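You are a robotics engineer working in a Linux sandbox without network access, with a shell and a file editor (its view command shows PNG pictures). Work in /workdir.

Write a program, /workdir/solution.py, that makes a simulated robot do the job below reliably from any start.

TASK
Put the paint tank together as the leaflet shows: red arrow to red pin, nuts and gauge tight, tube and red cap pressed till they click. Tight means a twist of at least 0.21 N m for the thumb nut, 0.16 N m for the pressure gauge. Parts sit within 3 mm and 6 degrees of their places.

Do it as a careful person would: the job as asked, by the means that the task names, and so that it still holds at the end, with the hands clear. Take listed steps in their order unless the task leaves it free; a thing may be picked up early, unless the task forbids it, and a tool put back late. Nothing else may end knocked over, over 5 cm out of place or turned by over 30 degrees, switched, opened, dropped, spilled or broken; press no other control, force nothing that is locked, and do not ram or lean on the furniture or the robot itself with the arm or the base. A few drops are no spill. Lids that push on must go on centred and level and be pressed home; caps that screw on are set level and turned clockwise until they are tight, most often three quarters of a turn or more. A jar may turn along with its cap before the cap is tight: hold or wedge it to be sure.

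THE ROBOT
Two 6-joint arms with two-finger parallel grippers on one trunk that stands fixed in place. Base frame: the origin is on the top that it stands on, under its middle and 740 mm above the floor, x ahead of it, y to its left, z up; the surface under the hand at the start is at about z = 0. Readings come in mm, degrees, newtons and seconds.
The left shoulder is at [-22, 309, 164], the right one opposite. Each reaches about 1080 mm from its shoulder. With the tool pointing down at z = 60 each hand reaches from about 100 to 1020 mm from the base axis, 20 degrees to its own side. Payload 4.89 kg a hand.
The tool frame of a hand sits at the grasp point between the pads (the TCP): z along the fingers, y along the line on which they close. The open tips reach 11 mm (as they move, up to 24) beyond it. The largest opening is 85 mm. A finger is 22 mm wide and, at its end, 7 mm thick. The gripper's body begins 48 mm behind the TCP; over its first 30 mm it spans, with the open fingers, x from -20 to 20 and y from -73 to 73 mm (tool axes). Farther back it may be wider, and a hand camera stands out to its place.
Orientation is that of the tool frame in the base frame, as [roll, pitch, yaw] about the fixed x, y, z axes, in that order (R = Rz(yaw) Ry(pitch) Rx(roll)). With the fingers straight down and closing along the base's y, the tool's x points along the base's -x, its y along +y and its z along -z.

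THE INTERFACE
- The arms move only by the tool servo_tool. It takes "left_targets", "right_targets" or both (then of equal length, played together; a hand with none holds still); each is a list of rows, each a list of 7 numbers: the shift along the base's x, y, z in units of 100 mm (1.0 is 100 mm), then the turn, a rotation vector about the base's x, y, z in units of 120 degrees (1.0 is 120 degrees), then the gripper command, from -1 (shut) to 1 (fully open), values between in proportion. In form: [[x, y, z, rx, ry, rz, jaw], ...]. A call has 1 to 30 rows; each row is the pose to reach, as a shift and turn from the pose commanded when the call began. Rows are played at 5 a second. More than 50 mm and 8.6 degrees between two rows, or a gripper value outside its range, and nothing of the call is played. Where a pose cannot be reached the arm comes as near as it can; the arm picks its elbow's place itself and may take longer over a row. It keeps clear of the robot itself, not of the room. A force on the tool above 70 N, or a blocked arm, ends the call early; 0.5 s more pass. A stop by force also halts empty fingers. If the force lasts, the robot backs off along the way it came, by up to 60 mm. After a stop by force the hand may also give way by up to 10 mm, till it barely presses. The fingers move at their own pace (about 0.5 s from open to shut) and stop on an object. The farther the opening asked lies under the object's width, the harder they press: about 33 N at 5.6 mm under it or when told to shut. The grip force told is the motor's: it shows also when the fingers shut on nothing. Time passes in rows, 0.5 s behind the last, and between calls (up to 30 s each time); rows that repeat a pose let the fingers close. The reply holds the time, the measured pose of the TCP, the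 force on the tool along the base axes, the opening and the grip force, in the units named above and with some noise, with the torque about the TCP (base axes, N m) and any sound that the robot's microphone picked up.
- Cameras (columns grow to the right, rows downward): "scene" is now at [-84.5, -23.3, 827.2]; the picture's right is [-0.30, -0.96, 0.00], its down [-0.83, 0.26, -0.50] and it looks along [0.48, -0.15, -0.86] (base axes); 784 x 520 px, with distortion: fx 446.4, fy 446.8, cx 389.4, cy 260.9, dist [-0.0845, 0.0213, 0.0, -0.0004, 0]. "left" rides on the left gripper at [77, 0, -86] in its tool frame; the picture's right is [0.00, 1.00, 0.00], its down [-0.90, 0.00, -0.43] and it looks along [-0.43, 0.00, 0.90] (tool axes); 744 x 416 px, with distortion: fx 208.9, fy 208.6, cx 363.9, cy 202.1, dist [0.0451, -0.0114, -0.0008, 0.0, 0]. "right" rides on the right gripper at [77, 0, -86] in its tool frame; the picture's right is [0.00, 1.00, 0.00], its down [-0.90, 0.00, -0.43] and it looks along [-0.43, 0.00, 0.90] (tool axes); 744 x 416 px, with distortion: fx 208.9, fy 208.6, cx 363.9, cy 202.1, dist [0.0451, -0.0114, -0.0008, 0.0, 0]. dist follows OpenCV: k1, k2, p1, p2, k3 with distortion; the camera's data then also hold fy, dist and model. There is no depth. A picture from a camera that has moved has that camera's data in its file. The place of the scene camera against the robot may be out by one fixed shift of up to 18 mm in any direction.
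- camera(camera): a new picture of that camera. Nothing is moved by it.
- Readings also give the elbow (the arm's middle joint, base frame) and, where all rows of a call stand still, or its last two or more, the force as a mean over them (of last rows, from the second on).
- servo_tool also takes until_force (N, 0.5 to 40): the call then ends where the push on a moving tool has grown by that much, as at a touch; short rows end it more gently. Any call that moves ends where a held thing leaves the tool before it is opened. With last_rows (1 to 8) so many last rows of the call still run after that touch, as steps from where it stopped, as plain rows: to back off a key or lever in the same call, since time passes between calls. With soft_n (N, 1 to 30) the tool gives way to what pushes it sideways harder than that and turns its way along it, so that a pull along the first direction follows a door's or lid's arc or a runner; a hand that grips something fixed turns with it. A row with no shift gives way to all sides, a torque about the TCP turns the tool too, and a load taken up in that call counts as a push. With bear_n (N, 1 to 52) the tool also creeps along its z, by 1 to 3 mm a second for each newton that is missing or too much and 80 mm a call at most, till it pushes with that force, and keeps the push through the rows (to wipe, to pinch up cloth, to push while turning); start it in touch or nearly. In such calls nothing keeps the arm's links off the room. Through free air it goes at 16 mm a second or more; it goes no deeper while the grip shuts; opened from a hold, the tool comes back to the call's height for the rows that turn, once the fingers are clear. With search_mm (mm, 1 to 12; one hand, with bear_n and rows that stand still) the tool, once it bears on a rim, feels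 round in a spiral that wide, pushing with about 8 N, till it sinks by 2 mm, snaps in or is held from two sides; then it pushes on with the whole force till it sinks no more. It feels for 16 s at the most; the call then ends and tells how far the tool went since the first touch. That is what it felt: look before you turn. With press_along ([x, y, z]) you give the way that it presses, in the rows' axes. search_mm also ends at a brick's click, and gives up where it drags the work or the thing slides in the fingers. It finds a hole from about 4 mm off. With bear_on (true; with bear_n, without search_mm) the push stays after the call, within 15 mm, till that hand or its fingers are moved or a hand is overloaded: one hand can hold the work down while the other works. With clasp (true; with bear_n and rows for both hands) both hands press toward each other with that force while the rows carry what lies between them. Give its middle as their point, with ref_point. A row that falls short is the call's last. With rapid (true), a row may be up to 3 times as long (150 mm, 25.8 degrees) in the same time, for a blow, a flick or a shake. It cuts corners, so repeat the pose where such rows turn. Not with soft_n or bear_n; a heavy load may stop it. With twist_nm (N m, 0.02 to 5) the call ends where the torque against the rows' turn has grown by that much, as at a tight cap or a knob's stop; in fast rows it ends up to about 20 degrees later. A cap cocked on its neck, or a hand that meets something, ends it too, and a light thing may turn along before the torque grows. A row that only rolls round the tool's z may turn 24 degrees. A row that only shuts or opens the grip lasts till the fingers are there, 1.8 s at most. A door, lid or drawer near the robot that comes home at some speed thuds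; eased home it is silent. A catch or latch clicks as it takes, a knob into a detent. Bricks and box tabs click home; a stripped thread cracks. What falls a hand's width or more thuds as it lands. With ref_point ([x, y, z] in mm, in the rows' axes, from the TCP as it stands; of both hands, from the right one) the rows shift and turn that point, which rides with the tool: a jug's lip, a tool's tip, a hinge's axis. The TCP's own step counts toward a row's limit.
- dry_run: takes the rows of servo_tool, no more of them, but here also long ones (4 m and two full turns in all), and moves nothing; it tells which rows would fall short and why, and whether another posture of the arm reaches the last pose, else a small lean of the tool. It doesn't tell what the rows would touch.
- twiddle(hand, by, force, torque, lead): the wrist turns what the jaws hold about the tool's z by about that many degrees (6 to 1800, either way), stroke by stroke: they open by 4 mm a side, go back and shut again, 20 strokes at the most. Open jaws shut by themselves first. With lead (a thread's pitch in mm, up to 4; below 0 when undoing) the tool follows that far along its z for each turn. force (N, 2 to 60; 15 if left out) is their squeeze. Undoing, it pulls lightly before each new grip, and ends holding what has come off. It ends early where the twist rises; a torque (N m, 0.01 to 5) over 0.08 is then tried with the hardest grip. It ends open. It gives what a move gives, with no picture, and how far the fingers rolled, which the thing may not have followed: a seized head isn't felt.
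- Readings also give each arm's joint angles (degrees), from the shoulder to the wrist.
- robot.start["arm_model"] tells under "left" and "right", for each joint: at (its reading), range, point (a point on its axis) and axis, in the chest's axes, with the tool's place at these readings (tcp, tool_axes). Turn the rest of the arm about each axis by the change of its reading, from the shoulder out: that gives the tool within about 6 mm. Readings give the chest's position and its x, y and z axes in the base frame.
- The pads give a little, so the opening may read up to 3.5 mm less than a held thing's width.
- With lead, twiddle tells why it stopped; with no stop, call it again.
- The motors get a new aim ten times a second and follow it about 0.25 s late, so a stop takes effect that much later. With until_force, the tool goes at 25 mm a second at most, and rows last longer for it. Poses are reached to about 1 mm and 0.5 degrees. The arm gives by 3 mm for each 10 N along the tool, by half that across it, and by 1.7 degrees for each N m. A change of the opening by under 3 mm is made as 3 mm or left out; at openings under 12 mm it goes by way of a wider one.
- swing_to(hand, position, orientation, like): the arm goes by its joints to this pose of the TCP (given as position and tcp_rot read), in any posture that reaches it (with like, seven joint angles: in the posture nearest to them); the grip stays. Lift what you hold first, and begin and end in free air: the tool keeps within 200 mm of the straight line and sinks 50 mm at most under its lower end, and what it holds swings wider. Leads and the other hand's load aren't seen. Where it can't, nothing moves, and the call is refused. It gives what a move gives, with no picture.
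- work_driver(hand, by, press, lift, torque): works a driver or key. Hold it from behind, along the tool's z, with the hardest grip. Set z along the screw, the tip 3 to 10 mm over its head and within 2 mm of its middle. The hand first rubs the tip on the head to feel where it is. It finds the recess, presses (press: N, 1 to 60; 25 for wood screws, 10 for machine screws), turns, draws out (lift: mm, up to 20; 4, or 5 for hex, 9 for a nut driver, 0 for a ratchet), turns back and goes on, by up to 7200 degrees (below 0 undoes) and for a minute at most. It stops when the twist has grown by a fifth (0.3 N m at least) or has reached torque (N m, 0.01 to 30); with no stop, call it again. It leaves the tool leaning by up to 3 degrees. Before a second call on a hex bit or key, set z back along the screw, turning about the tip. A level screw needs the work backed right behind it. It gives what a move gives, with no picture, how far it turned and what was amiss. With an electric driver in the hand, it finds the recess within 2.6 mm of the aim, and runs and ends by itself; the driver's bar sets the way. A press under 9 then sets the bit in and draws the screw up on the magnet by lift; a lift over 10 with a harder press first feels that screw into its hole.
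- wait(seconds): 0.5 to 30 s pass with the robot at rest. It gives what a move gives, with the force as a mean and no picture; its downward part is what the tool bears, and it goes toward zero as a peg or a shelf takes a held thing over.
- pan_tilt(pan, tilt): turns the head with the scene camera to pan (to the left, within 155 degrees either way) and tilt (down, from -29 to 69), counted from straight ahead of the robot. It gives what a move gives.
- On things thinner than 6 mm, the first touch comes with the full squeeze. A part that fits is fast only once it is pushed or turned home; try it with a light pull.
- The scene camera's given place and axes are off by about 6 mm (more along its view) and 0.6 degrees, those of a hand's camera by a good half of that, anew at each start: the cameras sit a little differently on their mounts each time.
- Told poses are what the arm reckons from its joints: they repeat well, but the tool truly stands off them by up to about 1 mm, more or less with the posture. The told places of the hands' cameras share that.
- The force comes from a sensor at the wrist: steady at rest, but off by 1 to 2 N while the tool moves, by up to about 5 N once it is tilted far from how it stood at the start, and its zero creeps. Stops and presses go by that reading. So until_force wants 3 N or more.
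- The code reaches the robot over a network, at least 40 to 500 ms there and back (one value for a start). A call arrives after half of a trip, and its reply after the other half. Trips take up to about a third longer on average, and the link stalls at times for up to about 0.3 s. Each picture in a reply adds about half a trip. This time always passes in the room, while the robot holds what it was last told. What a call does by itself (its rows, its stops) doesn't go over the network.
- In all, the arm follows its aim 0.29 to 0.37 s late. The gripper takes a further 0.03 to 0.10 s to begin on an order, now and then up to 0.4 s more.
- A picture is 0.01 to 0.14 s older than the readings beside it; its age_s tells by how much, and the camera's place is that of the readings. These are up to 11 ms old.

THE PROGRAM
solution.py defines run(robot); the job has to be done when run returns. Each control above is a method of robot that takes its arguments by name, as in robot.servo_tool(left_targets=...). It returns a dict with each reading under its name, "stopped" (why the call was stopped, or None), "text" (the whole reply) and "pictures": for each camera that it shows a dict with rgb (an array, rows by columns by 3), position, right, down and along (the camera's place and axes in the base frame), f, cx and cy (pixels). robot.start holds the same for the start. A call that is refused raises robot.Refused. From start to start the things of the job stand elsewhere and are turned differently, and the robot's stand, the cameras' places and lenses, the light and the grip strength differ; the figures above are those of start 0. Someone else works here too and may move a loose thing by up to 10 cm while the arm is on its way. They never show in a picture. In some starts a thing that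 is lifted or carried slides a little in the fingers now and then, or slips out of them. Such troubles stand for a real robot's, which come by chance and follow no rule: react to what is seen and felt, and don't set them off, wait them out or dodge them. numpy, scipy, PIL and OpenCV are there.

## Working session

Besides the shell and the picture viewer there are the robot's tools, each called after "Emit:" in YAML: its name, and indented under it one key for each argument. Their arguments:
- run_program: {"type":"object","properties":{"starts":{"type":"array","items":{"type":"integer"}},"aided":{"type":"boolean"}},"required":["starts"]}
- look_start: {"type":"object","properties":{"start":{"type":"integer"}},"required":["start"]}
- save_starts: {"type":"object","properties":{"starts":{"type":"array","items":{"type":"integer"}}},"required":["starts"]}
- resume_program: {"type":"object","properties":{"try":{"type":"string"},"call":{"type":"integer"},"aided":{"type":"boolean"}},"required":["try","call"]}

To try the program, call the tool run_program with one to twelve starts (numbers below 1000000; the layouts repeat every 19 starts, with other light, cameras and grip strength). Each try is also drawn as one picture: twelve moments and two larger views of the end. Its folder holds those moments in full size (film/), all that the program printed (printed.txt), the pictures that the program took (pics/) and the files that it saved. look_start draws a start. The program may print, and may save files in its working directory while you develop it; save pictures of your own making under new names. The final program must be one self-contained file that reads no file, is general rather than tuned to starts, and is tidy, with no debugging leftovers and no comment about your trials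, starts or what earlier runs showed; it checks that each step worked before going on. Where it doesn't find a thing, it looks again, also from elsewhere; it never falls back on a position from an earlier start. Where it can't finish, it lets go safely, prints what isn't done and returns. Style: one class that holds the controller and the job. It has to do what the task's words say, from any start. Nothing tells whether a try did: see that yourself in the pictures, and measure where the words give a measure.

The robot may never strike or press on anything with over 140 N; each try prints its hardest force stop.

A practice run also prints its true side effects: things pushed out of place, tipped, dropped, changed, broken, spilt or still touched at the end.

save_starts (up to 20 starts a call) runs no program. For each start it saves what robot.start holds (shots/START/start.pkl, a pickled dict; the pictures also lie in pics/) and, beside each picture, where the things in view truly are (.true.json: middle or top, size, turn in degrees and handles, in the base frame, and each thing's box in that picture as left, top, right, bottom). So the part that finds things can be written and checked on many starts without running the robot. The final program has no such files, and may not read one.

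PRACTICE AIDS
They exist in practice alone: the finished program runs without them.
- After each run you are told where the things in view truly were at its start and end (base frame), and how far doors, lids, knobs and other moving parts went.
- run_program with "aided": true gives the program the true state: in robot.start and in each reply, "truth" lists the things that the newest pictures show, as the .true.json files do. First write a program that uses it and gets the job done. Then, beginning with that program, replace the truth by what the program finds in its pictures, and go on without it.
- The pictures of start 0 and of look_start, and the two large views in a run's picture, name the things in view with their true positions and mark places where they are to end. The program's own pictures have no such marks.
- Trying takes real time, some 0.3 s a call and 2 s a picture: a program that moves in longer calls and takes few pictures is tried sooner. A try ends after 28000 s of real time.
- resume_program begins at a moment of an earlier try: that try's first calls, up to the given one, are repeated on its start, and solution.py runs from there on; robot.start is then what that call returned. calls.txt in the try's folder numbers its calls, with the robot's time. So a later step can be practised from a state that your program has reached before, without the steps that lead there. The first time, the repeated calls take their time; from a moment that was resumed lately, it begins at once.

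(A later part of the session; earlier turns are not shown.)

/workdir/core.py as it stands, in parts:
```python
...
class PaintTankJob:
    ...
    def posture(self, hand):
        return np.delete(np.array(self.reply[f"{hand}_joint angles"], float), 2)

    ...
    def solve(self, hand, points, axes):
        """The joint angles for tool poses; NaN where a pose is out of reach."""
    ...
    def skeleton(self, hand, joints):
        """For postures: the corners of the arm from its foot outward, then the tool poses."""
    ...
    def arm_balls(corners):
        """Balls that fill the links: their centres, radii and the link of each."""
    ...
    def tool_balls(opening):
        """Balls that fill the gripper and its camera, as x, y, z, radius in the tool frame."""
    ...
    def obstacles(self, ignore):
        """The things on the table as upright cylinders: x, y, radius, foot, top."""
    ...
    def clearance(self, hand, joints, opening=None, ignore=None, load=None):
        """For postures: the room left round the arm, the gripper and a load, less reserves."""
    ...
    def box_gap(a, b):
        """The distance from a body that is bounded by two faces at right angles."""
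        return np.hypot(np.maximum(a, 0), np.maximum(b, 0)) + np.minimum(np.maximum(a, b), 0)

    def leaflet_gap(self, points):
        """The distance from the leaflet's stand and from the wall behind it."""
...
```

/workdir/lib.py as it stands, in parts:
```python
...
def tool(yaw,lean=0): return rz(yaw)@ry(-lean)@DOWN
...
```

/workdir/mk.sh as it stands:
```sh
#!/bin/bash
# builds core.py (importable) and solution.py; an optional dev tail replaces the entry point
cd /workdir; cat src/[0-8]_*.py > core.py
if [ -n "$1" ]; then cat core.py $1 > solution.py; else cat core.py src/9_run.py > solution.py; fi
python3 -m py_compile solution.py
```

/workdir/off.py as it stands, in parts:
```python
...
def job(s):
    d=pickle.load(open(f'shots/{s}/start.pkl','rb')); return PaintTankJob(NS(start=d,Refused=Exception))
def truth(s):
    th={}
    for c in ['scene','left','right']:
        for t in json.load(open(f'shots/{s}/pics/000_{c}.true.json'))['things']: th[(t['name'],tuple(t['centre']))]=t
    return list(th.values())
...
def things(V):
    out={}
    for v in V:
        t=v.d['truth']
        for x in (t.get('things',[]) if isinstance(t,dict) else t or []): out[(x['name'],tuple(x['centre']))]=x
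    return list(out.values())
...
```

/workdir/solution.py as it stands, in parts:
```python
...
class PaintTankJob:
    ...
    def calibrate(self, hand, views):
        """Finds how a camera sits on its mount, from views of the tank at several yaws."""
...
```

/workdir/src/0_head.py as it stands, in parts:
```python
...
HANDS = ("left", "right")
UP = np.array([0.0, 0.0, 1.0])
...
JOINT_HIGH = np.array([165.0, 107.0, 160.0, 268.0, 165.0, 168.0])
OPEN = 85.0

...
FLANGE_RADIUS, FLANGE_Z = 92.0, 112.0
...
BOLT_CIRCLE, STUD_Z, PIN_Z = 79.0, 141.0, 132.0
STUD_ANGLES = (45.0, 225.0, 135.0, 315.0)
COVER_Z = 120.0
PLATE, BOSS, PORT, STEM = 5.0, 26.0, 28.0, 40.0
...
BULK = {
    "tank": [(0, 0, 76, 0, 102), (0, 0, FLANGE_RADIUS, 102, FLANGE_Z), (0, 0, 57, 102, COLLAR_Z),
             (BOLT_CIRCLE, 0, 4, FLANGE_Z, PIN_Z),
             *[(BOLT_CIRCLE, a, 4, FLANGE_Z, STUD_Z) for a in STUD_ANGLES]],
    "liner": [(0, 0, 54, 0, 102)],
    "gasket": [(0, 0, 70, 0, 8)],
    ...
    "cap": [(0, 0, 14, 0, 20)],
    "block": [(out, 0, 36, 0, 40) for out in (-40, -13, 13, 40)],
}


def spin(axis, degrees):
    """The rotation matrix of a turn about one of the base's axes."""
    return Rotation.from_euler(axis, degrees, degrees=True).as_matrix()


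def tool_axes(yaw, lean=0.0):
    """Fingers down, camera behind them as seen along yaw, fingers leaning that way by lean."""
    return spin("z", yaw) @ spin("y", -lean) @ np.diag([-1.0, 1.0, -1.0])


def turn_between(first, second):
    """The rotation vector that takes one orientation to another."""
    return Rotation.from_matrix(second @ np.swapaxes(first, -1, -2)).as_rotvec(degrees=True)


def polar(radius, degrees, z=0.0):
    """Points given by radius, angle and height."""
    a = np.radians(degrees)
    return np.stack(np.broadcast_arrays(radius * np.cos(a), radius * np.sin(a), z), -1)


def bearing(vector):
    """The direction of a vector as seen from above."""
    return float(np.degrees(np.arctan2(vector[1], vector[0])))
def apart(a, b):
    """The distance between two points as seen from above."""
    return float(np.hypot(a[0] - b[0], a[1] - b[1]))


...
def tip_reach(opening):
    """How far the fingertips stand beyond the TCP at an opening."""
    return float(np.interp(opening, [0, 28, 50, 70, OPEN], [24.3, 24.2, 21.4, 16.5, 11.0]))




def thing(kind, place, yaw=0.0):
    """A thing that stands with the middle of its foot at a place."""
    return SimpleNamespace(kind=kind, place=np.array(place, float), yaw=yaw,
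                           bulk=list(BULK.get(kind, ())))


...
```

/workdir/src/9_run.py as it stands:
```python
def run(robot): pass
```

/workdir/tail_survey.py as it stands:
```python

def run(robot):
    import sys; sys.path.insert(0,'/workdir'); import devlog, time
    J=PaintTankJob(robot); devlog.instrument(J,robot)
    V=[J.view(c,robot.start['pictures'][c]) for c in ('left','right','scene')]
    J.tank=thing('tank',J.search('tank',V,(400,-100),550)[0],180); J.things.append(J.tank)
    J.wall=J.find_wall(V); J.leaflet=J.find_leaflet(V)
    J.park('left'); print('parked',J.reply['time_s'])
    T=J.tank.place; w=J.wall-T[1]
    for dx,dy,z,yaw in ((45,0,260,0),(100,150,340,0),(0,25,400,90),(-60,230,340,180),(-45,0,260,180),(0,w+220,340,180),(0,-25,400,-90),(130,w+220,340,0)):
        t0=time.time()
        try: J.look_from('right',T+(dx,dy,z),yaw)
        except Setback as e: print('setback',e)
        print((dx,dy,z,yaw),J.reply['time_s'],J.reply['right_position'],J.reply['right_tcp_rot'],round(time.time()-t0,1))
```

```bash
cd /workdir
grep -h -i -E "roll|search|sank|twist" runs/01[013]_start0/printed.txt | cut -c1-520 | head -14; sed -n 1,28p runs/008_start0/solution.py | cut -c1-260; head -12 runs/008_start0/printed.txt | cut -c1-200
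```

```text
STOP stopped in row 6 (left hand): it sank and bears again, or is held from two sides; the commanded pose is now the measured one
search t 110.1 [271.7, -88.8, 161.1] [179.9, 0.1, 179.9] F [0.3, -0.7, 1.6] T [0.01, -0.02, 0.01] w 27.6 32.5 ['the left tool went since the first touch: [-0.1, -1.7, -7.4]']
twiddle t 174.5 [271.8, -89.1, 157.2] [-179.4, 0.6, -20.3] F [-0.1, -0.1, 0.3] T [0.0, -0.02, 0.0] w 41.6 0.0 ['fingers rolled: 920.0', 'strokes: 6']
twiddle t 236.1 [272.3, -89.2, 154.2] [-179.5, 0.2, -20.5] F [0.3, 0.0, 0.1] T [-0.01, 0.04, -0.01] w 41.6 0.0 ['fingers rolled: 900.0', 'strokes: 6']
twiddle t 269.1 [272.3, -89.2, 153.3] [179.6, -0.8, 143.3] F [0.2, -0.1, -0.2] T [0.0, 0.03, 0.0] w 40.8 0.1 ['fingers rolled: 181.0', 'strokes: 4', 'stopped: the twist at the wrist rose to the torque asked for']
search t 313.4 [327.3, -186.9, 181.6] [179.7, -21.2, -90.6] F [-3.4, 9.2, 7.9] T [0.29, 0.22, -0.02] w 41.6 32.4 ['the right tool went since the first touch: [-0.3, -1.7, -0.3]']
twiddle t 397.0 [326.6, -192.2, 184.9] [179.3, 0.1, 151.1] F [0.1, 0.5, 0.5] T [-0.07, 0.03, 0.01] w 61.2 0.1 ['fingers rolled: 1070.0', 'strokes: 8', 'stopped: the twist at the wrist rose to the torque asked for']
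STOP stopped in row 6 (right hand): it sank and bears again, or is held from two sides; the commanded pose is now the measured one
search t 424.9 [333.0, -136.5, 275.8] [172.6, -21.9, -89.8] F [0.4, -0.1, 1.4] T [0.13, 0.04, -0.03] w 18.0 32.8 ['the right tool went since the first touch: [4.7, 1.4, -25.4]']
STOP stopped in row 6 (right hand): it sank and bears again, or is held from two sides; the commanded pose is now the measured one
search t 468.1 [329.2, -89.8, 176.6] [179.8, -35.7, -90.0] F [0.6, -0.5, 2.9] T [0.22, 0.06, -0.03] w 28.1 33.2 ['the right tool went since the first touch: [1.1, -3.6, -10.6]']
import sys; sys.path.insert(0,'/workdir')
from lib import *
def run(robot):
    b=Bot(robot); h='left'
    b.go('right',(400,-360,320),tool(0))
    b.go(h,(416,101,200),tool(-84.9),w=45); b.go(h,(416,101,70)); b.go(h,(416,101,32.5),step=10)
    b.grip(h,0); b.show(h,'cover grip'); b.truth('cover',cam=h)
    b.go(h,(416,101,200),step=20); b.call('wait',seconds=1); b.show(h,'lifted'); b.truth('cover',cam=h)
    b.go(h,(328,-144,200),tool(90),step=20,astep=6); b.go(h,(328,-144,180),tool(90),step=10); b.call('wait',seconds=1); b.show(h,'over'); b.truth('cover',cam=h)
    b.shift(h,(0,0,-35),step=2,until_force=6); b.show(h,'down'); b.truth('cover',cam=h)
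    if b.pose(h)[0][2]>156:
        b.shift(h,(0,0,0),hold=5,bear_n=10,search_mm=4); b.show(h,'search'); b.truth('cover',cam=h)
        b.shift(h,(0,0,-35),step=2,until_force=6); b.show(h,'down'); b.truth('cover',cam=h)
    b.grip(h,45); b.shift(h,(0,0,70)); b.truth('cover','gasket',cam=h)
    b.go(h,(281,128,220),tool(0),w=50); b.go(h,(281,128,60)); b.go(h,(281,128,28),step=10)
    b.grip(h,0); b.show(h,'nut grip'); b.truth('nut',cam=h)
    b.go(h,(281,128,200)); b.go(h,(271.4,-87.6,200),tool(0)); b.go(h,(271.4,-87.6,175),tool(0)); b.pic(h)
    b.shift(h,(0,0,-25),step=2,until_force=4); b.show(h,'nut down'); b.truth('nut',cam=h)
cover grip t 69.6 [415.7, 101.2, 32.5] [-179.8, 0.0, 95.0] F [0.6, -0.9, 0.4] T [0.1, -0.02, -0.01] w 24.0 32.8 []
   TRUE tank cover [415.0, 100.0, 20.0] 95.0 0 [0.0, 40.0]
lifted t 73.8 [416.1, 101.2, 200.0] [-179.8, 0.0, 95.0] F [0.1, -0.2, -5.6] T [0.05, 0.02, -0.01] w 24.0 32.5 []
   TRUE tank cover [416.0, 100.0, 188.0] 95.0 0 [168.0, 208.0]
over t 83.5 [328.2, -144.0, 180.2] [-179.9, -0.1, -90.0] F [0.2, -0.4, -4.7] T [0.02, 0.02, 0.01] w 24.0 33.1 []
   TRUE tank cover [328.0, -143.0, 168.0] -90.0 0 [147.0, 188.0]
STOP stopped in row 17 (left hand): the force on the tool changed by as much as was asked; 
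down t 87.6 [328.1, -144.2, 152.6] [-179.9, -0.1, -90.1] F [1.7, -1.4, -4.9] T [0.05, 0.11, 0.01] w 24.0 33.3 []
   TRUE tank cover [328.0, -143.0, 140.0] -90.0 0 [120.0, 160.0]
   TRUE rubber gasket [328.0, -144.0, 116.0] -97.0 0 [112.0, 120.0]
   TRUE tank cover [328.0, -143.0, 140.0] -90.0 0 [120.0, 160.0]
nut grip t 97.8 [281.0, 128.0, 27.5] [-180.0, 0.2, -179.7] F [0.4, -0.5, 0.5] T [0.07, 0.05, 0.0] w 27.6 33.1 []
```

```bash
cd /workdir; python3 - <<'EOF'
h=open('src/0_head.py').read()
h=h.replace('''    "block": [(out, 0, 36, 0, 40) for out in (-40, -13, 13, 40)],
}
''','''    "block": [(out, 0, 36, 0, 40) for out in (-40, -13, 13, 40)],
}
# Where the pads hold a part (above its foot, out from its axis, beyond the TCP), the opening
# on the way to it, the width that the fingers then read, and how far the tool may lean.
Grip = namedtuple("Grip", "height out depth opening width lean")
GRIPS = {
    "liner": Grip(95, 51.8, 18, 26, 5, 0),
    "gasket": Grip(4, 64, 22, 30, 11.6, 40),
    "cover": Grip(16, 0, 16.5, 44, 24, 10),
    "nut": Grip(10, 0, 17.5, 44, 27.6, 50),
    "gauge": Grip(28, 0, 13, 58, 41.6, 50),
    "tube": Grip(131, 0, 13, 36, 18, 50),
    "cap": Grip(12, 0, 17, 44, 28, 60),
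}
# Heights of a part's foot on the tank: where it would meet a rim if it missed, where it is let
# go, where it then rests, and where it is once it is home.
Seat = namedtuple("Seat", "rim free rest home")
SEATS = {
    "liner": Seat(STUD_Z, 31, 13, 13),
    "gasket": Seat(STUD_Z, 116, FLANGE_Z, FLANGE_Z),
    "cover": Seat(STUD_Z, COVER_Z, COVER_Z, COVER_Z),
    "nut": Seat(STUD_Z, 133, 133, 125.5),
    "gauge": Seat(COVER_Z + PORT, 143, 143, 138.5),
    "tube": Seat(COVER_Z + BOSS, 26, 26, 24.5),
    "cap": Seat(COVER_Z + STEM, 149.5, 149.5, 148),
}
''')
h=h.replace('''def thing(kind, place, yaw=0.0):
    """A thing that stands with the middle of its foot at a place."""
    return SimpleNamespace(kind=kind, place=np.array(place, float), yaw=yaw,
                           bulk=list(BULK.get(kind, ())))
''','''class Thing:
    """A thing that stands with the middle of its foot at a place."""

    def __init__(self, kind, place, yaw=0.0):
        self.kind, self.place, self.yaw = kind, np.array(place, float), yaw
        self.bulk = BULK.get(kind, ())
''')
open('src/0_head.py','w').write(h)
EOF
sed -i 's/\bthing(/Thing(/g' src/4_survey.py t_*.py tail_survey.py; sed -i '/^        print(support)/d' src/4_survey.py
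cat > src/5_handle.py <<'EOF'
    # ------------------------------------------------------------------ handling a part

    @staticmethod
    def holds(kind):
        """The ways to hold a part: what each costs, and the tool's pose in the part's frame."""
        grip = GRIPS[kind]
        for lean in range(-grip.lean, grip.lean + 1, 10):
            slant = np.radians(abs(lean))
            corner = (tip_reach(grip.width) - grip.depth) * np.cos(slant) + 11 * np.sin(slant)
            contact = np.array([grip.out, 0, max(grip.height, corner + 2)])
            for yaw in (90, -90) if grip.out or kind == "cover" else (90,):
                axes = spin("y", 3 * (kind == "liner")) @ tool_axes(yaw, lean)
                yield 0.06 * abs(lean) + 0.05 * max(lean, 0), (contact - grip.depth * axes[:, 2], axes)

    def approach(self, hand, item, hold, place, yaw, rises):
        """The merit of the best way to hold a part at a place, and the part's yaw for it."""
        yaws = np.array([yaw]) if item.kind == "cover" else yaw + np.arange(0, 360, 10.0)
        turns = spin("z", yaws[:, None])
        postures = [self.solve(hand, place + turns @ hold[0] + rise * UP, turns @ hold[1])
                    for rise in rises]
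        room = self.clearance(hand, np.vstack(postures), GRIPS[item.kind].opening, item)
        room = room.reshape(len(rises), -1).min(0)
        roll = np.nan_to_num(np.abs(postures[0][:, 5]) + 0.3 * np.abs(
            postures[0][:, 5] - self.posture(hand)[5]))
        merit = np.minimum(room, 6) + 0.05 * np.minimum(room, 25) - 0.003 * roll
        return merit.max(), yaws[np.argmax(merit)]

    def seat_approach(self, hand, item, hold, spot):
        """The same for a part's seat, which lies at a radius and an angle on the tank."""
        seat = SEATS[item.kind]
        return self.approach(hand, item, hold, self.on_tank(spot, seat.free), self.tank.yaw,
                             (10, seat.rim + HOVER - seat.free))

    def on_tank(self, spot, z):
        return self.tank.place + polar(spot[0], self.tank.yaw + spot[1], z)

    def choose_hold(self, hand, item, spot):
        """The hold that suits both where a part lies and where it goes."""
        options = []
        for cost, hold in self.holds(item.kind):
            merit, yaw = self.approach(hand, item, hold, item.place, item.yaw, (0, 25, HOVER + 15))
            merit = min(merit, self.seat_approach(hand, item, hold, spot)[0])
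            options.append((merit - cost, merit, hold, yaw))
        return max(options, key=lambda option: option[0])[1:]

EOF
sed -i 's/^OPEN = 85.0/OPEN = 85.0\nHOVER = 40.0/' src/0_head.py
./mk.sh; cat > t_grasp.py <<'EOF'
from off import *
import time,sys
names={'tank':'paint tank','liner':'liner','gasket':'gasket','cover':'cover','nut':'nut','gauge':'gauge','tube':'tube','cap':'cap','block':'block'}
def world(s):
    J=job(s); T=truth(s)
    if s==13: T.append(dict(name='cap',centre=[111,-614,10],foot_top_z=[0,20],yaw=0))
    J.things=[Thing(k,(*t['centre'][:2],t['foot_top_z'][0]),t['yaw']-90) for k in names for t in T if names[k] in t['name'] and 'scrap' not in t['name']]
    J.tank=J.things[0]; J.wall=J.tank.place[1]-415
    l=[t for t in T if t['name']=='leaflet'][0]; J.leaflet=Thing('leaflet',np.r_[l['centre'][:2],0]-polar(96.5,l['yaw']+90),l['yaw']+90)
    q=J.solve('left',(J.base['left']*(1,1,0)+(330,0,450))[None],tool_axes(0)[None])[0]; J.reply['left_joint angles']=np.insert(q,2,0)
    return J
if __name__=='__main__':
  for s in range(19):
    J=world(s); t0=time.time(); line='%2d'%s; n=0
    for it in list(J.things[1:]):
        if it.kind=='block': continue
        spot={'gauge':(47.5,90),'cap':(47.5,-90),'nut':(79,STUD_ANGLES[n%4])}.get(it.kind,(0,0)); n+=it.kind=='nut'
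        m,hold,yaw=J.choose_hold('right',it,spot)
        lean=np.degrees(np.arcsin(-hold[1][2,0]))
        line+=' %s %.0f/%+d%s'%(it.kind[:3],m,round(lean),'' if m>4 else '!!%s'%it.place[:2].astype(int))
        it.place=J.on_tank(spot,SEATS[it.kind].home); it.yaw=J.tank.yaw
    print(line,round(time.time()-t0,1))
EOF
python3 t_grasp.py
```

```text
 0 lin 7/+0 gas 6/+0 cov 7/+0 nut 7/+0 nut 7/+0 nut 7/+0 nut 6/+0 gau 6/-20 tub 6/-30 cap 7/-20 2.4
 1 lin 7/+0 gas 6/+0 cov 7/+0 nut 6/+0 nut 6/+10 nut 6/+10 nut 6/+0 gau 6/-30 tub 6/-40 cap 6/-30 2.4
 2 lin 7/+0 gas 6/+0 cov 7/+0 nut 6/+10 nut 7/+0 nut 7/+0 nut 6/+10 gau 6/+10 tub 6/-10 cap 7/-30 2.4
 3 lin 7/+0 gas 6/+0 cov 7/+0 nut 7/+0 nut 7/+0 nut 6/+0 nut 7/+0 gau 6/-20 tub 6/-30 cap 7/-10 2.5
 4 lin 7/+0 gas 6/-10 cov 7/+0 nut 6/+0 nut 6/+0 nut 6/+0 nut 7/+0 gau 6/-20 tub 6/-20 cap -11/+30!![ 428 -538] 2.5
 5 lin 7/+0 gas 6/-10 cov 7/+0 nut 7/+0 nut 7/+0 nut 7/+0 nut 6/+0 gau 6/-30 tub 6/+0 cap 6/+0 2.4
 6 lin 7/+0 gas 6/-20 cov 7/+0 nut 7/-10 nut 7/+0 nut 7/-30 nut 6/-10 gau 6/-30 tub 6/+0 cap 6/+10 2.2
 7 lin 7/+0 gas 6/+0 cov 7/+0 nut 7/+0 nut 7/+0 nut 6/+0 nut 7/+0 gau 6/-20 tub 6/-20 cap 7/-10 2.4
 8 lin 7/+0 gas 6/+0 cov 7/+0 nut 7/+0 nut 7/+0 nut 7/+0 nut 7/+10 gau 6/+0 tub 6/+0 cap 7/+0 2.4
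 9 lin 7/+0 gas 6/+0 cov 7/+0 nut 7/+0 nut 6/+0 nut 7/+0 nut 7/+10 gau 6/-10 tub 6/-20 cap 6/-30 2.5
10 lin 7/+0 gas 6/+0 cov 7/+0 nut 7/-10 nut 7/+0 nut 7/+0 nut 6/+0 gau 6/-20 tub 6/-30 cap 6/-30 2.4
11 lin 7/+0 gas 6/-20 cov 7/+0 nut 7/-10 nut 7/-20 nut 7/-20 nut 6/+10 gau 6/+0 tub 6/+0 cap 6/-10 2.3
12 lin 7/+0 gas 6/+0 cov 7/+0 nut 7/+0 nut 7/+0 nut 7/+0 nut 7/+0 gau 6/-30 tub 6/-30 cap 7/-40 2.4
13 lin 7/+0 gas 6/+0 cov 7/+0 nut 7/+0 nut 6/+0 nut -11/-50!![ 192 -411] nut 7/+0 gau -4/-10!![ 338 -686] tub 6/-10 cap 7/-10 2.2
14 lin 7/+0 gas 6/-20 cov 7/+0 nut 7/-10 nut 7/+0 nut -24/-50!![ 193 -379] nut 7/+0 gau 6/-30 tub 6/+0 cap 6/+0 2.3
15 lin 7/+0 gas 6/-20 cov 7/+0 nut 6/+10 nut 7/-10 nut -17/-40!![ 202 -482] nut 7/-20 gau 6/+10 tub 6/+10 cap 7/+10 2.2
16 lin 7/+0 gas 6/-10 cov 7/+0 nut 6/+0 nut 7/+0 nut 7/+10 nut 6/-20 gau 6/-20 tub 6/-20 cap -10/-20!![ 632 -478] 2.5
17 lin 7/+0 gas 6/+0 cov 7/+0 nut 7/+0 nut 6/+0 nut 7/+0 nut 7/+0 gau 6/-20 tub 6/-20 cap 7/-20 2.4
18 lin 7/+0 gas 6/+0 cov 7/+0 nut 6/+0 nut 7/+0 nut 7/+0 nut 7/+0 gau 6/-20 tub 6/-20 cap 5/-40 2.5
```

```bash
cd /workdir
cat > t_hard.py <<'EOF'
from t_grasp import *
np.set_printoptions(precision=0,suppress=True,linewidth=200)
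def why(J,hand,q,it):
    # per-ball report
    c,p,f=J.skeleton(hand,q[None]); arm,ar,ow=J.arm_balls(c); tool=J.tool_balls(GRIPS[it.kind].opening)
    held=p[0]+tool[:,:3]@f[0].T
    C=np.vstack([arm[0][ow>=2],held]); R=np.r_[ar[ow>=2]+12,tool[:,3]+np.where(tool[:,3]>15,5,1.5)]
    nm=['link%d'%o for o in ow[ow>=2]]+['tool%s'%t[:4].astype(int) for t in tool]
    out=[]
    out+=[(C[i,1]-J.wall-R[i],nm[i],'wall') for i in range(len(C))]
    out+=[(J.leaflet_gap(C[i])-R[i],nm[i],'leaflet') for i in range(len(C))]
    for cx,cy,r,ft,tp in J.obstacles(it): out+=[(J.box_gap(np.hypot(C[i,0]-cx,C[i,1]-cy)-r,max(ft-C[i,2],C[i,2]-tp))-R[i],nm[i],'cyl %d %d r%d'%(cx,cy,r)) for i in range(len(C))]
    for j in np.flatnonzero(ow<=4): out+=[(np.linalg.norm(C[i]-arm[0,j])-R[i]-ar[j]-4,nm[i],'own%d'%ow[j]) for i in range(len(C)) if nm[i].startswith('tool') or (ow[j]<4 and nm[i]>='link6')]
    return [(round(a),b,c) for a,b,c in sorted(out)[:3]]
for s,kind,xy in ((4,'cap',(428,-538)),(16,'cap',(632,-478)),(13,'gauge',(338,-686)),(13,'nut',(192,-411)),(14,'nut',(193,-379)),(15,'nut',(202,-482)),(18,'cap',(640,-500))):
    J=world(s); it=[t for t in J.things if t.kind==kind and apart(t.place,xy)<3][0]
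    order=['tank','liner','gasket','cover','nut','gauge','tube','cap']
    J.things=[t for t in J.things if t is it or t.kind in('tank','block') or order.index(t.kind)>=order.index(kind)]
    print('start',s,kind,xy,'wall',J.wall)
    for hand in HANDS:
        if hand=='left': J.reply['right_joint angles']=np.insert([150,-20,60,40,90,0.],2,0)
        res=[]
        for cost,hold in J.holds(kind):
            m,yaw=J.approach(hand,it,hold,it.place,0,(0,25,55)); res.append((m,yaw,hold))
        for m,yaw,hold in sorted(res,key=lambda r:-r[0])[:2]:
            R=spin('z',yaw); q=J.solve(hand,(it.place+R@hold[0])[None],(R@hold[1])[None])[0]
            print('  ',hand,round(m),'lean',round(np.degrees(np.arcsin(-hold[1][2,0]))),'z',(R@hold[1])[:,2].round(2).tolist(),q,why(J,hand,q,it) if m>-900 else '')
EOF
python3 t_hard.py; python3 -c "
from off import *
J=job(0)
for h in HANDS: print(J.reply['arm_model'][h]['range'])"
```

```text
start 4 cap (428, -538) wall -560.0
   left -12 lean 30 z [0.09, -0.49, -0.87] [ 59.  77.  22. 128.  80. -19.] [(-12, 'tool[  0  34 -23  17]', 'cyl 443 -473 r36'), (-11, 'tool[  0  34 -23  17]', 'cyl 470 -471 r36'), (-7, 'tool[  0 -34 -23  17]', 'cyl 391 -476 r36')]
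   left -17 lean 40 z [0.11, -0.63, -0.77] [ 58.  73.  37. 148.  76. -17.] [(-16, 'tool[  0  34 -23  17]', 'cyl 443 -473 r36'), (-16, 'tool[  0  34 -23  17]', 'cyl 470 -471 r36'), (-14, 'tool[  0 -34 -23  17]', 'cyl 391 -476 r36')]
   right -12 lean 30 z [-0.0, -0.5, -0.87] [-20.  12. 145. 168. 118.  68.] [(-11, 'tool[  0 -34 -23  17]', 'cyl 391 -476 r36'), (-8, 'tool[  0  34 -23  17]', 'cyl 470 -471 r36'), (-7, 'tool[  0  34 -23  17]', 'cyl 443 -473 r36')]
   right -17 lean 40 z [0.32, -0.56, -0.77] [-23.  25. 157. 215. 113.  30.] [(-16, 'tool[  0  34 -23  17]', 'cyl 418 -474 r36'), (-16, 'tool[  0  34 -23  17]', 'cyl 443 -473 r36'), (-16, 'tool[  0  34 -23  17]', 'cyl 470 -471 r36')]
start 16 cap (632, -478) wall -560.0
   left -26 lean 50 z [0.59, -0.49, -0.64] [ 53.  84.  20. 154. 100.   8.] [(-25, 'tool[  0  48 -72  24]', 'leaflet'), (-13, 'link4', 'cyl 383 -89 r4'), (-11, 'tool[ 82   0 -97  32]', 'leaflet')]
   left -38 lean 60 z [0.66, -0.56, -0.5] [ 53.  86.  24. 170. 101.   7.] [(-30, 'tool[  0  48 -72  24]', 'leaflet'), (-28, 'link5', 'leaflet'), (-27, 'link4', 'cyl 328 -145 r92')]
   right -10 lean 30 z [0.32, -0.38, -0.87] [-11.  27. 124. 176. 108.  35.] [(-9, 'tool[  0  48 -72  24]', 'leaflet'), (-6, 'tool[ 82   0 -97  32]', 'leaflet'), (-1, 'link7', 'leaflet')]
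   right -10 lean -30 z [0.32, -0.38, -0.87] [ -11.   27.  124.  176.  108. -145.] [(-9, 'tool[  0 -48 -72  24]', 'leaflet'), (-1, 'link7', 'leaflet'), (-1, 'tool[   0    0 -112   44]', 'leaflet')]
start 13 gauge (338, -686) wall -760.0
   left -1049 lean -50 z [-0.0, -0.77, -0.64] [nan nan nan nan nan nan] 
   left -1049 lean -40 z [-0.0, -0.64, -0.77] [nan nan nan nan nan nan] 
   right 3 lean 40 z [0.63, -0.11, -0.77] [-94.  -9. 159. 154.  50. -83.] [(3, 'link2', 'cyl 272 -400 r4'), (6, 'tool[  6 -33  13   6]', 'cyl 333 -688 r36'), (6, 'tool[ 6 33 13  6]', 'cyl 333 -688 r36')]
   right 3 lean -40 z [0.63, -0.11, -0.77] [-94.  -9. 159. 154.  50.  97.] [(3, 'link2', 'cyl 272 -400 r4'), (6, 'tool[-6 33 13  6]', 'cyl 333 -688 r36'), (6, 'tool[ -6 -33  13   6]', 'cyl 333 -688 r36')]
start 13 nut (192, -411) wall -760.0
   left -19 lean -20 z [-0.17, -0.3, -0.94] [ 67.  50.  70. 133.  74. 129.] [(-18, 'tool[  0 -48 -72  24]', 'cyl 328 -345 r92'), (-17, 'link7', 'cyl 249 -345 r4'), (-16, 'tool[   0    0 -112   44]', 'cyl 328 -345 r92')]
   left -23 lean 40 z [0.11, -0.63, -0.77] [ 70.  49.  89. 178.  83.  -8.] [(-9, 'tool[  0  48 -72  24]', 'cyl 328 -345 r92'), (-6, 'tool[  0  48 -72  24]', 'cyl 328 -345 r76'), (-1, 'tool[  0  45 -44  20]', 'cyl 328 -345 r76')]
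   right -7 lean -50 z [-0.38, 0.66, -0.64] [-63.  -4. 151.  97.  93.  -2.] [(-7, 'tool[ 82   0 -97  32]', 'own2'), (-6, 'link2', 'cyl 249 -345 r4'), (-3, 'tool[ 82   0 -97  32]', 'own1')]
   right -21 lean -40 z [-0.41, 0.49, -0.77] [-57. -13. 153. 100.  94.  -5.] [(-16, 'tool[ 82   0 -97  32]', 'own1'), (-14, 'tool[ 82   0 -97  32]', 'own2'), (-8, 'tool[  0  48 -72  24]', 'cyl 328 -345 r92')]
start 14 nut (193, -379) wall -760.0
   left -16 lean 30 z [0.17, -0.47, -0.87] [ 71.  45.  89. 164.  91.   1.] [(-9, 'tool[  0  48 -72  24]', 'cyl 328 -345 r92'), (2, 'tool[  0  45 -44  20]', 'cyl 328 -345 r76'), (3, 'tool[  0  48 -72  24]', 'cyl 328 -345 r76')]
   left -17 lean 50 z [0.13, -0.75, -0.64] [ 68.  50.  98. 198.  81.  -8.] [(-13, 'tool[ 82   0 -97  32]', 'cyl 159 -206 r14'), (-1, 'tool[  0  45 -44  20]', 'cyl 328 -345 r76'), (3, 'tool[  0  48 -72  24]', 'cyl 328 -345 r76')]
   right -28 lean -50 z [-0.0, -0.77, -0.64] [ 32.  -2. 156. 123. 131. -46.] [(-11, 'tool[  0 -48 -72  24]', 'cyl 328 -345 r76'), (-10, 'tool[  0 -45 -44  20]', 'cyl 328 -345 r76'), (1, 'tool[  0 -48 -72  24]', 'cyl 328 -345 r92')]
   right -28 lean 50 z [-0.0, -0.77, -0.64] [ 32.  -2. 156. 123. 131. 134.] [(-11, 'tool[  0  48 -72  24]', 'cyl 328 -345 r76'), (-10, 'tool[  0  45 -44  20]', 'cyl 328 -345 r76'), (-3, 'tool[ 82   0 -97  32]', 'cyl 159 -206 r14')]
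start 15 nut (202, -482) wall -860.0
   left -29 lean 50 z [-0.0, -0.77, -0.64] [ 68.  58.  77. 183.  73. -15.] [(-21, 'tool[  0  48 -72  24]', 'cyl 328 -445 r76'), (-20, 'tool[  0  45 -44  20]', 'cyl 328 -445 r76'), (-6, 'tool[  0  34 -23  17]', 'cyl 328 -445 r76')]
   left -30 lean -50 z [-0.0, -0.77, -0.64] [ 68.  58.  77. 183.  73. 165.] [(-21, 'tool[  0 -48 -72  24]', 'cyl 328 -445 r76'), (-20, 'tool[  0 -45 -44  20]', 'cyl 328 -445 r76'), (-6, 'tool[  0 -34 -23  17]', 'cyl 328 -445 r76')]
   right -12 lean -50 z [0.0, 0.77, -0.64] [-88.  -1. 149.  98.  89.   1.] [(-11, 'link2', 'cyl 249 -445 r4'), (-7, 'link2', 'cyl 328 -445 r92'), (1, 'link2', 'cyl 272 -389 r4')]
   right -16 lean -40 z [-0.11, 0.63, -0.77] [-81. -10. 151. 101.  91.  -1.] [(-3, 'link2', 'cyl 328 -445 r92'), (-3, 'tool[  0  48 -72  24]', 'cyl 328 -445 r92'), (-1, 'link2', 'cyl 272 -389 r4')]
start 18 cap (640, -500) wall -560.0
   left -87 lean 60 z [0.43, -0.75, -0.5] [ 48.  90.  16. 165.  80.  -6.] [(-83, 'link5', 'leaflet'), (-58, 'link5', 'leaflet'), (-39, 'link4', 'leaflet')]
   left -1049 lean -60 z [-0.0, -0.87, -0.5] [nan nan nan nan nan nan] 
   right 5 lean -40 z [0.41, -0.49, -0.77] [ -11.   32.  126.  191.  114. -148.] [(5, 'tool[  0   0 -84  42]', 'cyl 587 -437 r36'), (5, 'tool[  0   0 -84  42]', 'cyl 560 -437 r36'), (7, 'tool[  0 -34 -23  17]', 'cyl 587 -437 r36')]
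   right 0 lean -30 z [0.17, -0.47, -0.87] [ -10.   29.  117.  162.  116. -124.] [(0, 'tool[  0  34 -23  17]', 'cyl 587 -437 r36'), (5, 'tool[  0  45 -44  20]', 'cyl 587 -437 r36'), (5, 'link5', 'wall')]
[[-170.0, 170.0], [-95.0, 112.0], [0.0, 0.0], [2.0, 164.0], [-66.0, 273.0], [-170.0, 170.0], [-175.0, 175.0]]
[[-170.0, 170.0], [-95.0, 112.0], [0.0, 0.0], [2.0, 164.0], [-66.0, 273.0], [-170.0, 170.0], [-175.0, 175.0]]
```

```bash
cd /workdir && ls && cat mk.sh && wc -l src/*
```

```text
__pycache__
all.txt
core.py
dev.py
devlog.py
fit0.py
lib.py
mk.sh
mont.py
off.py
pics
runs
shots
solution.py
src
start0
t_bundle.py
t_cal.py
t_grasp.py
t_hard.py
t_leaf.py
t_prof.py
t_room.py
t_scan.py
tail_survey.py
#!/bin/bash
# builds core.py (importable) and solution.py; an optional dev tail replaces the entry point
cd /workdir; cat src/[0-8]_*.py > core.py
if [ -n "$1" ]; then cat core.py $1 > solution.py; else cat core.py src/9_run.py > solution.py; fi
python3 -m py_compile solution.py
  166 src/0_head.py
  266 src/1_motion.py
   74 src/2_view.py
  142 src/3_match.py
  103 src/4_survey.py
   45 src/5_handle.py
    1 src/9_run.py
  797 total
```

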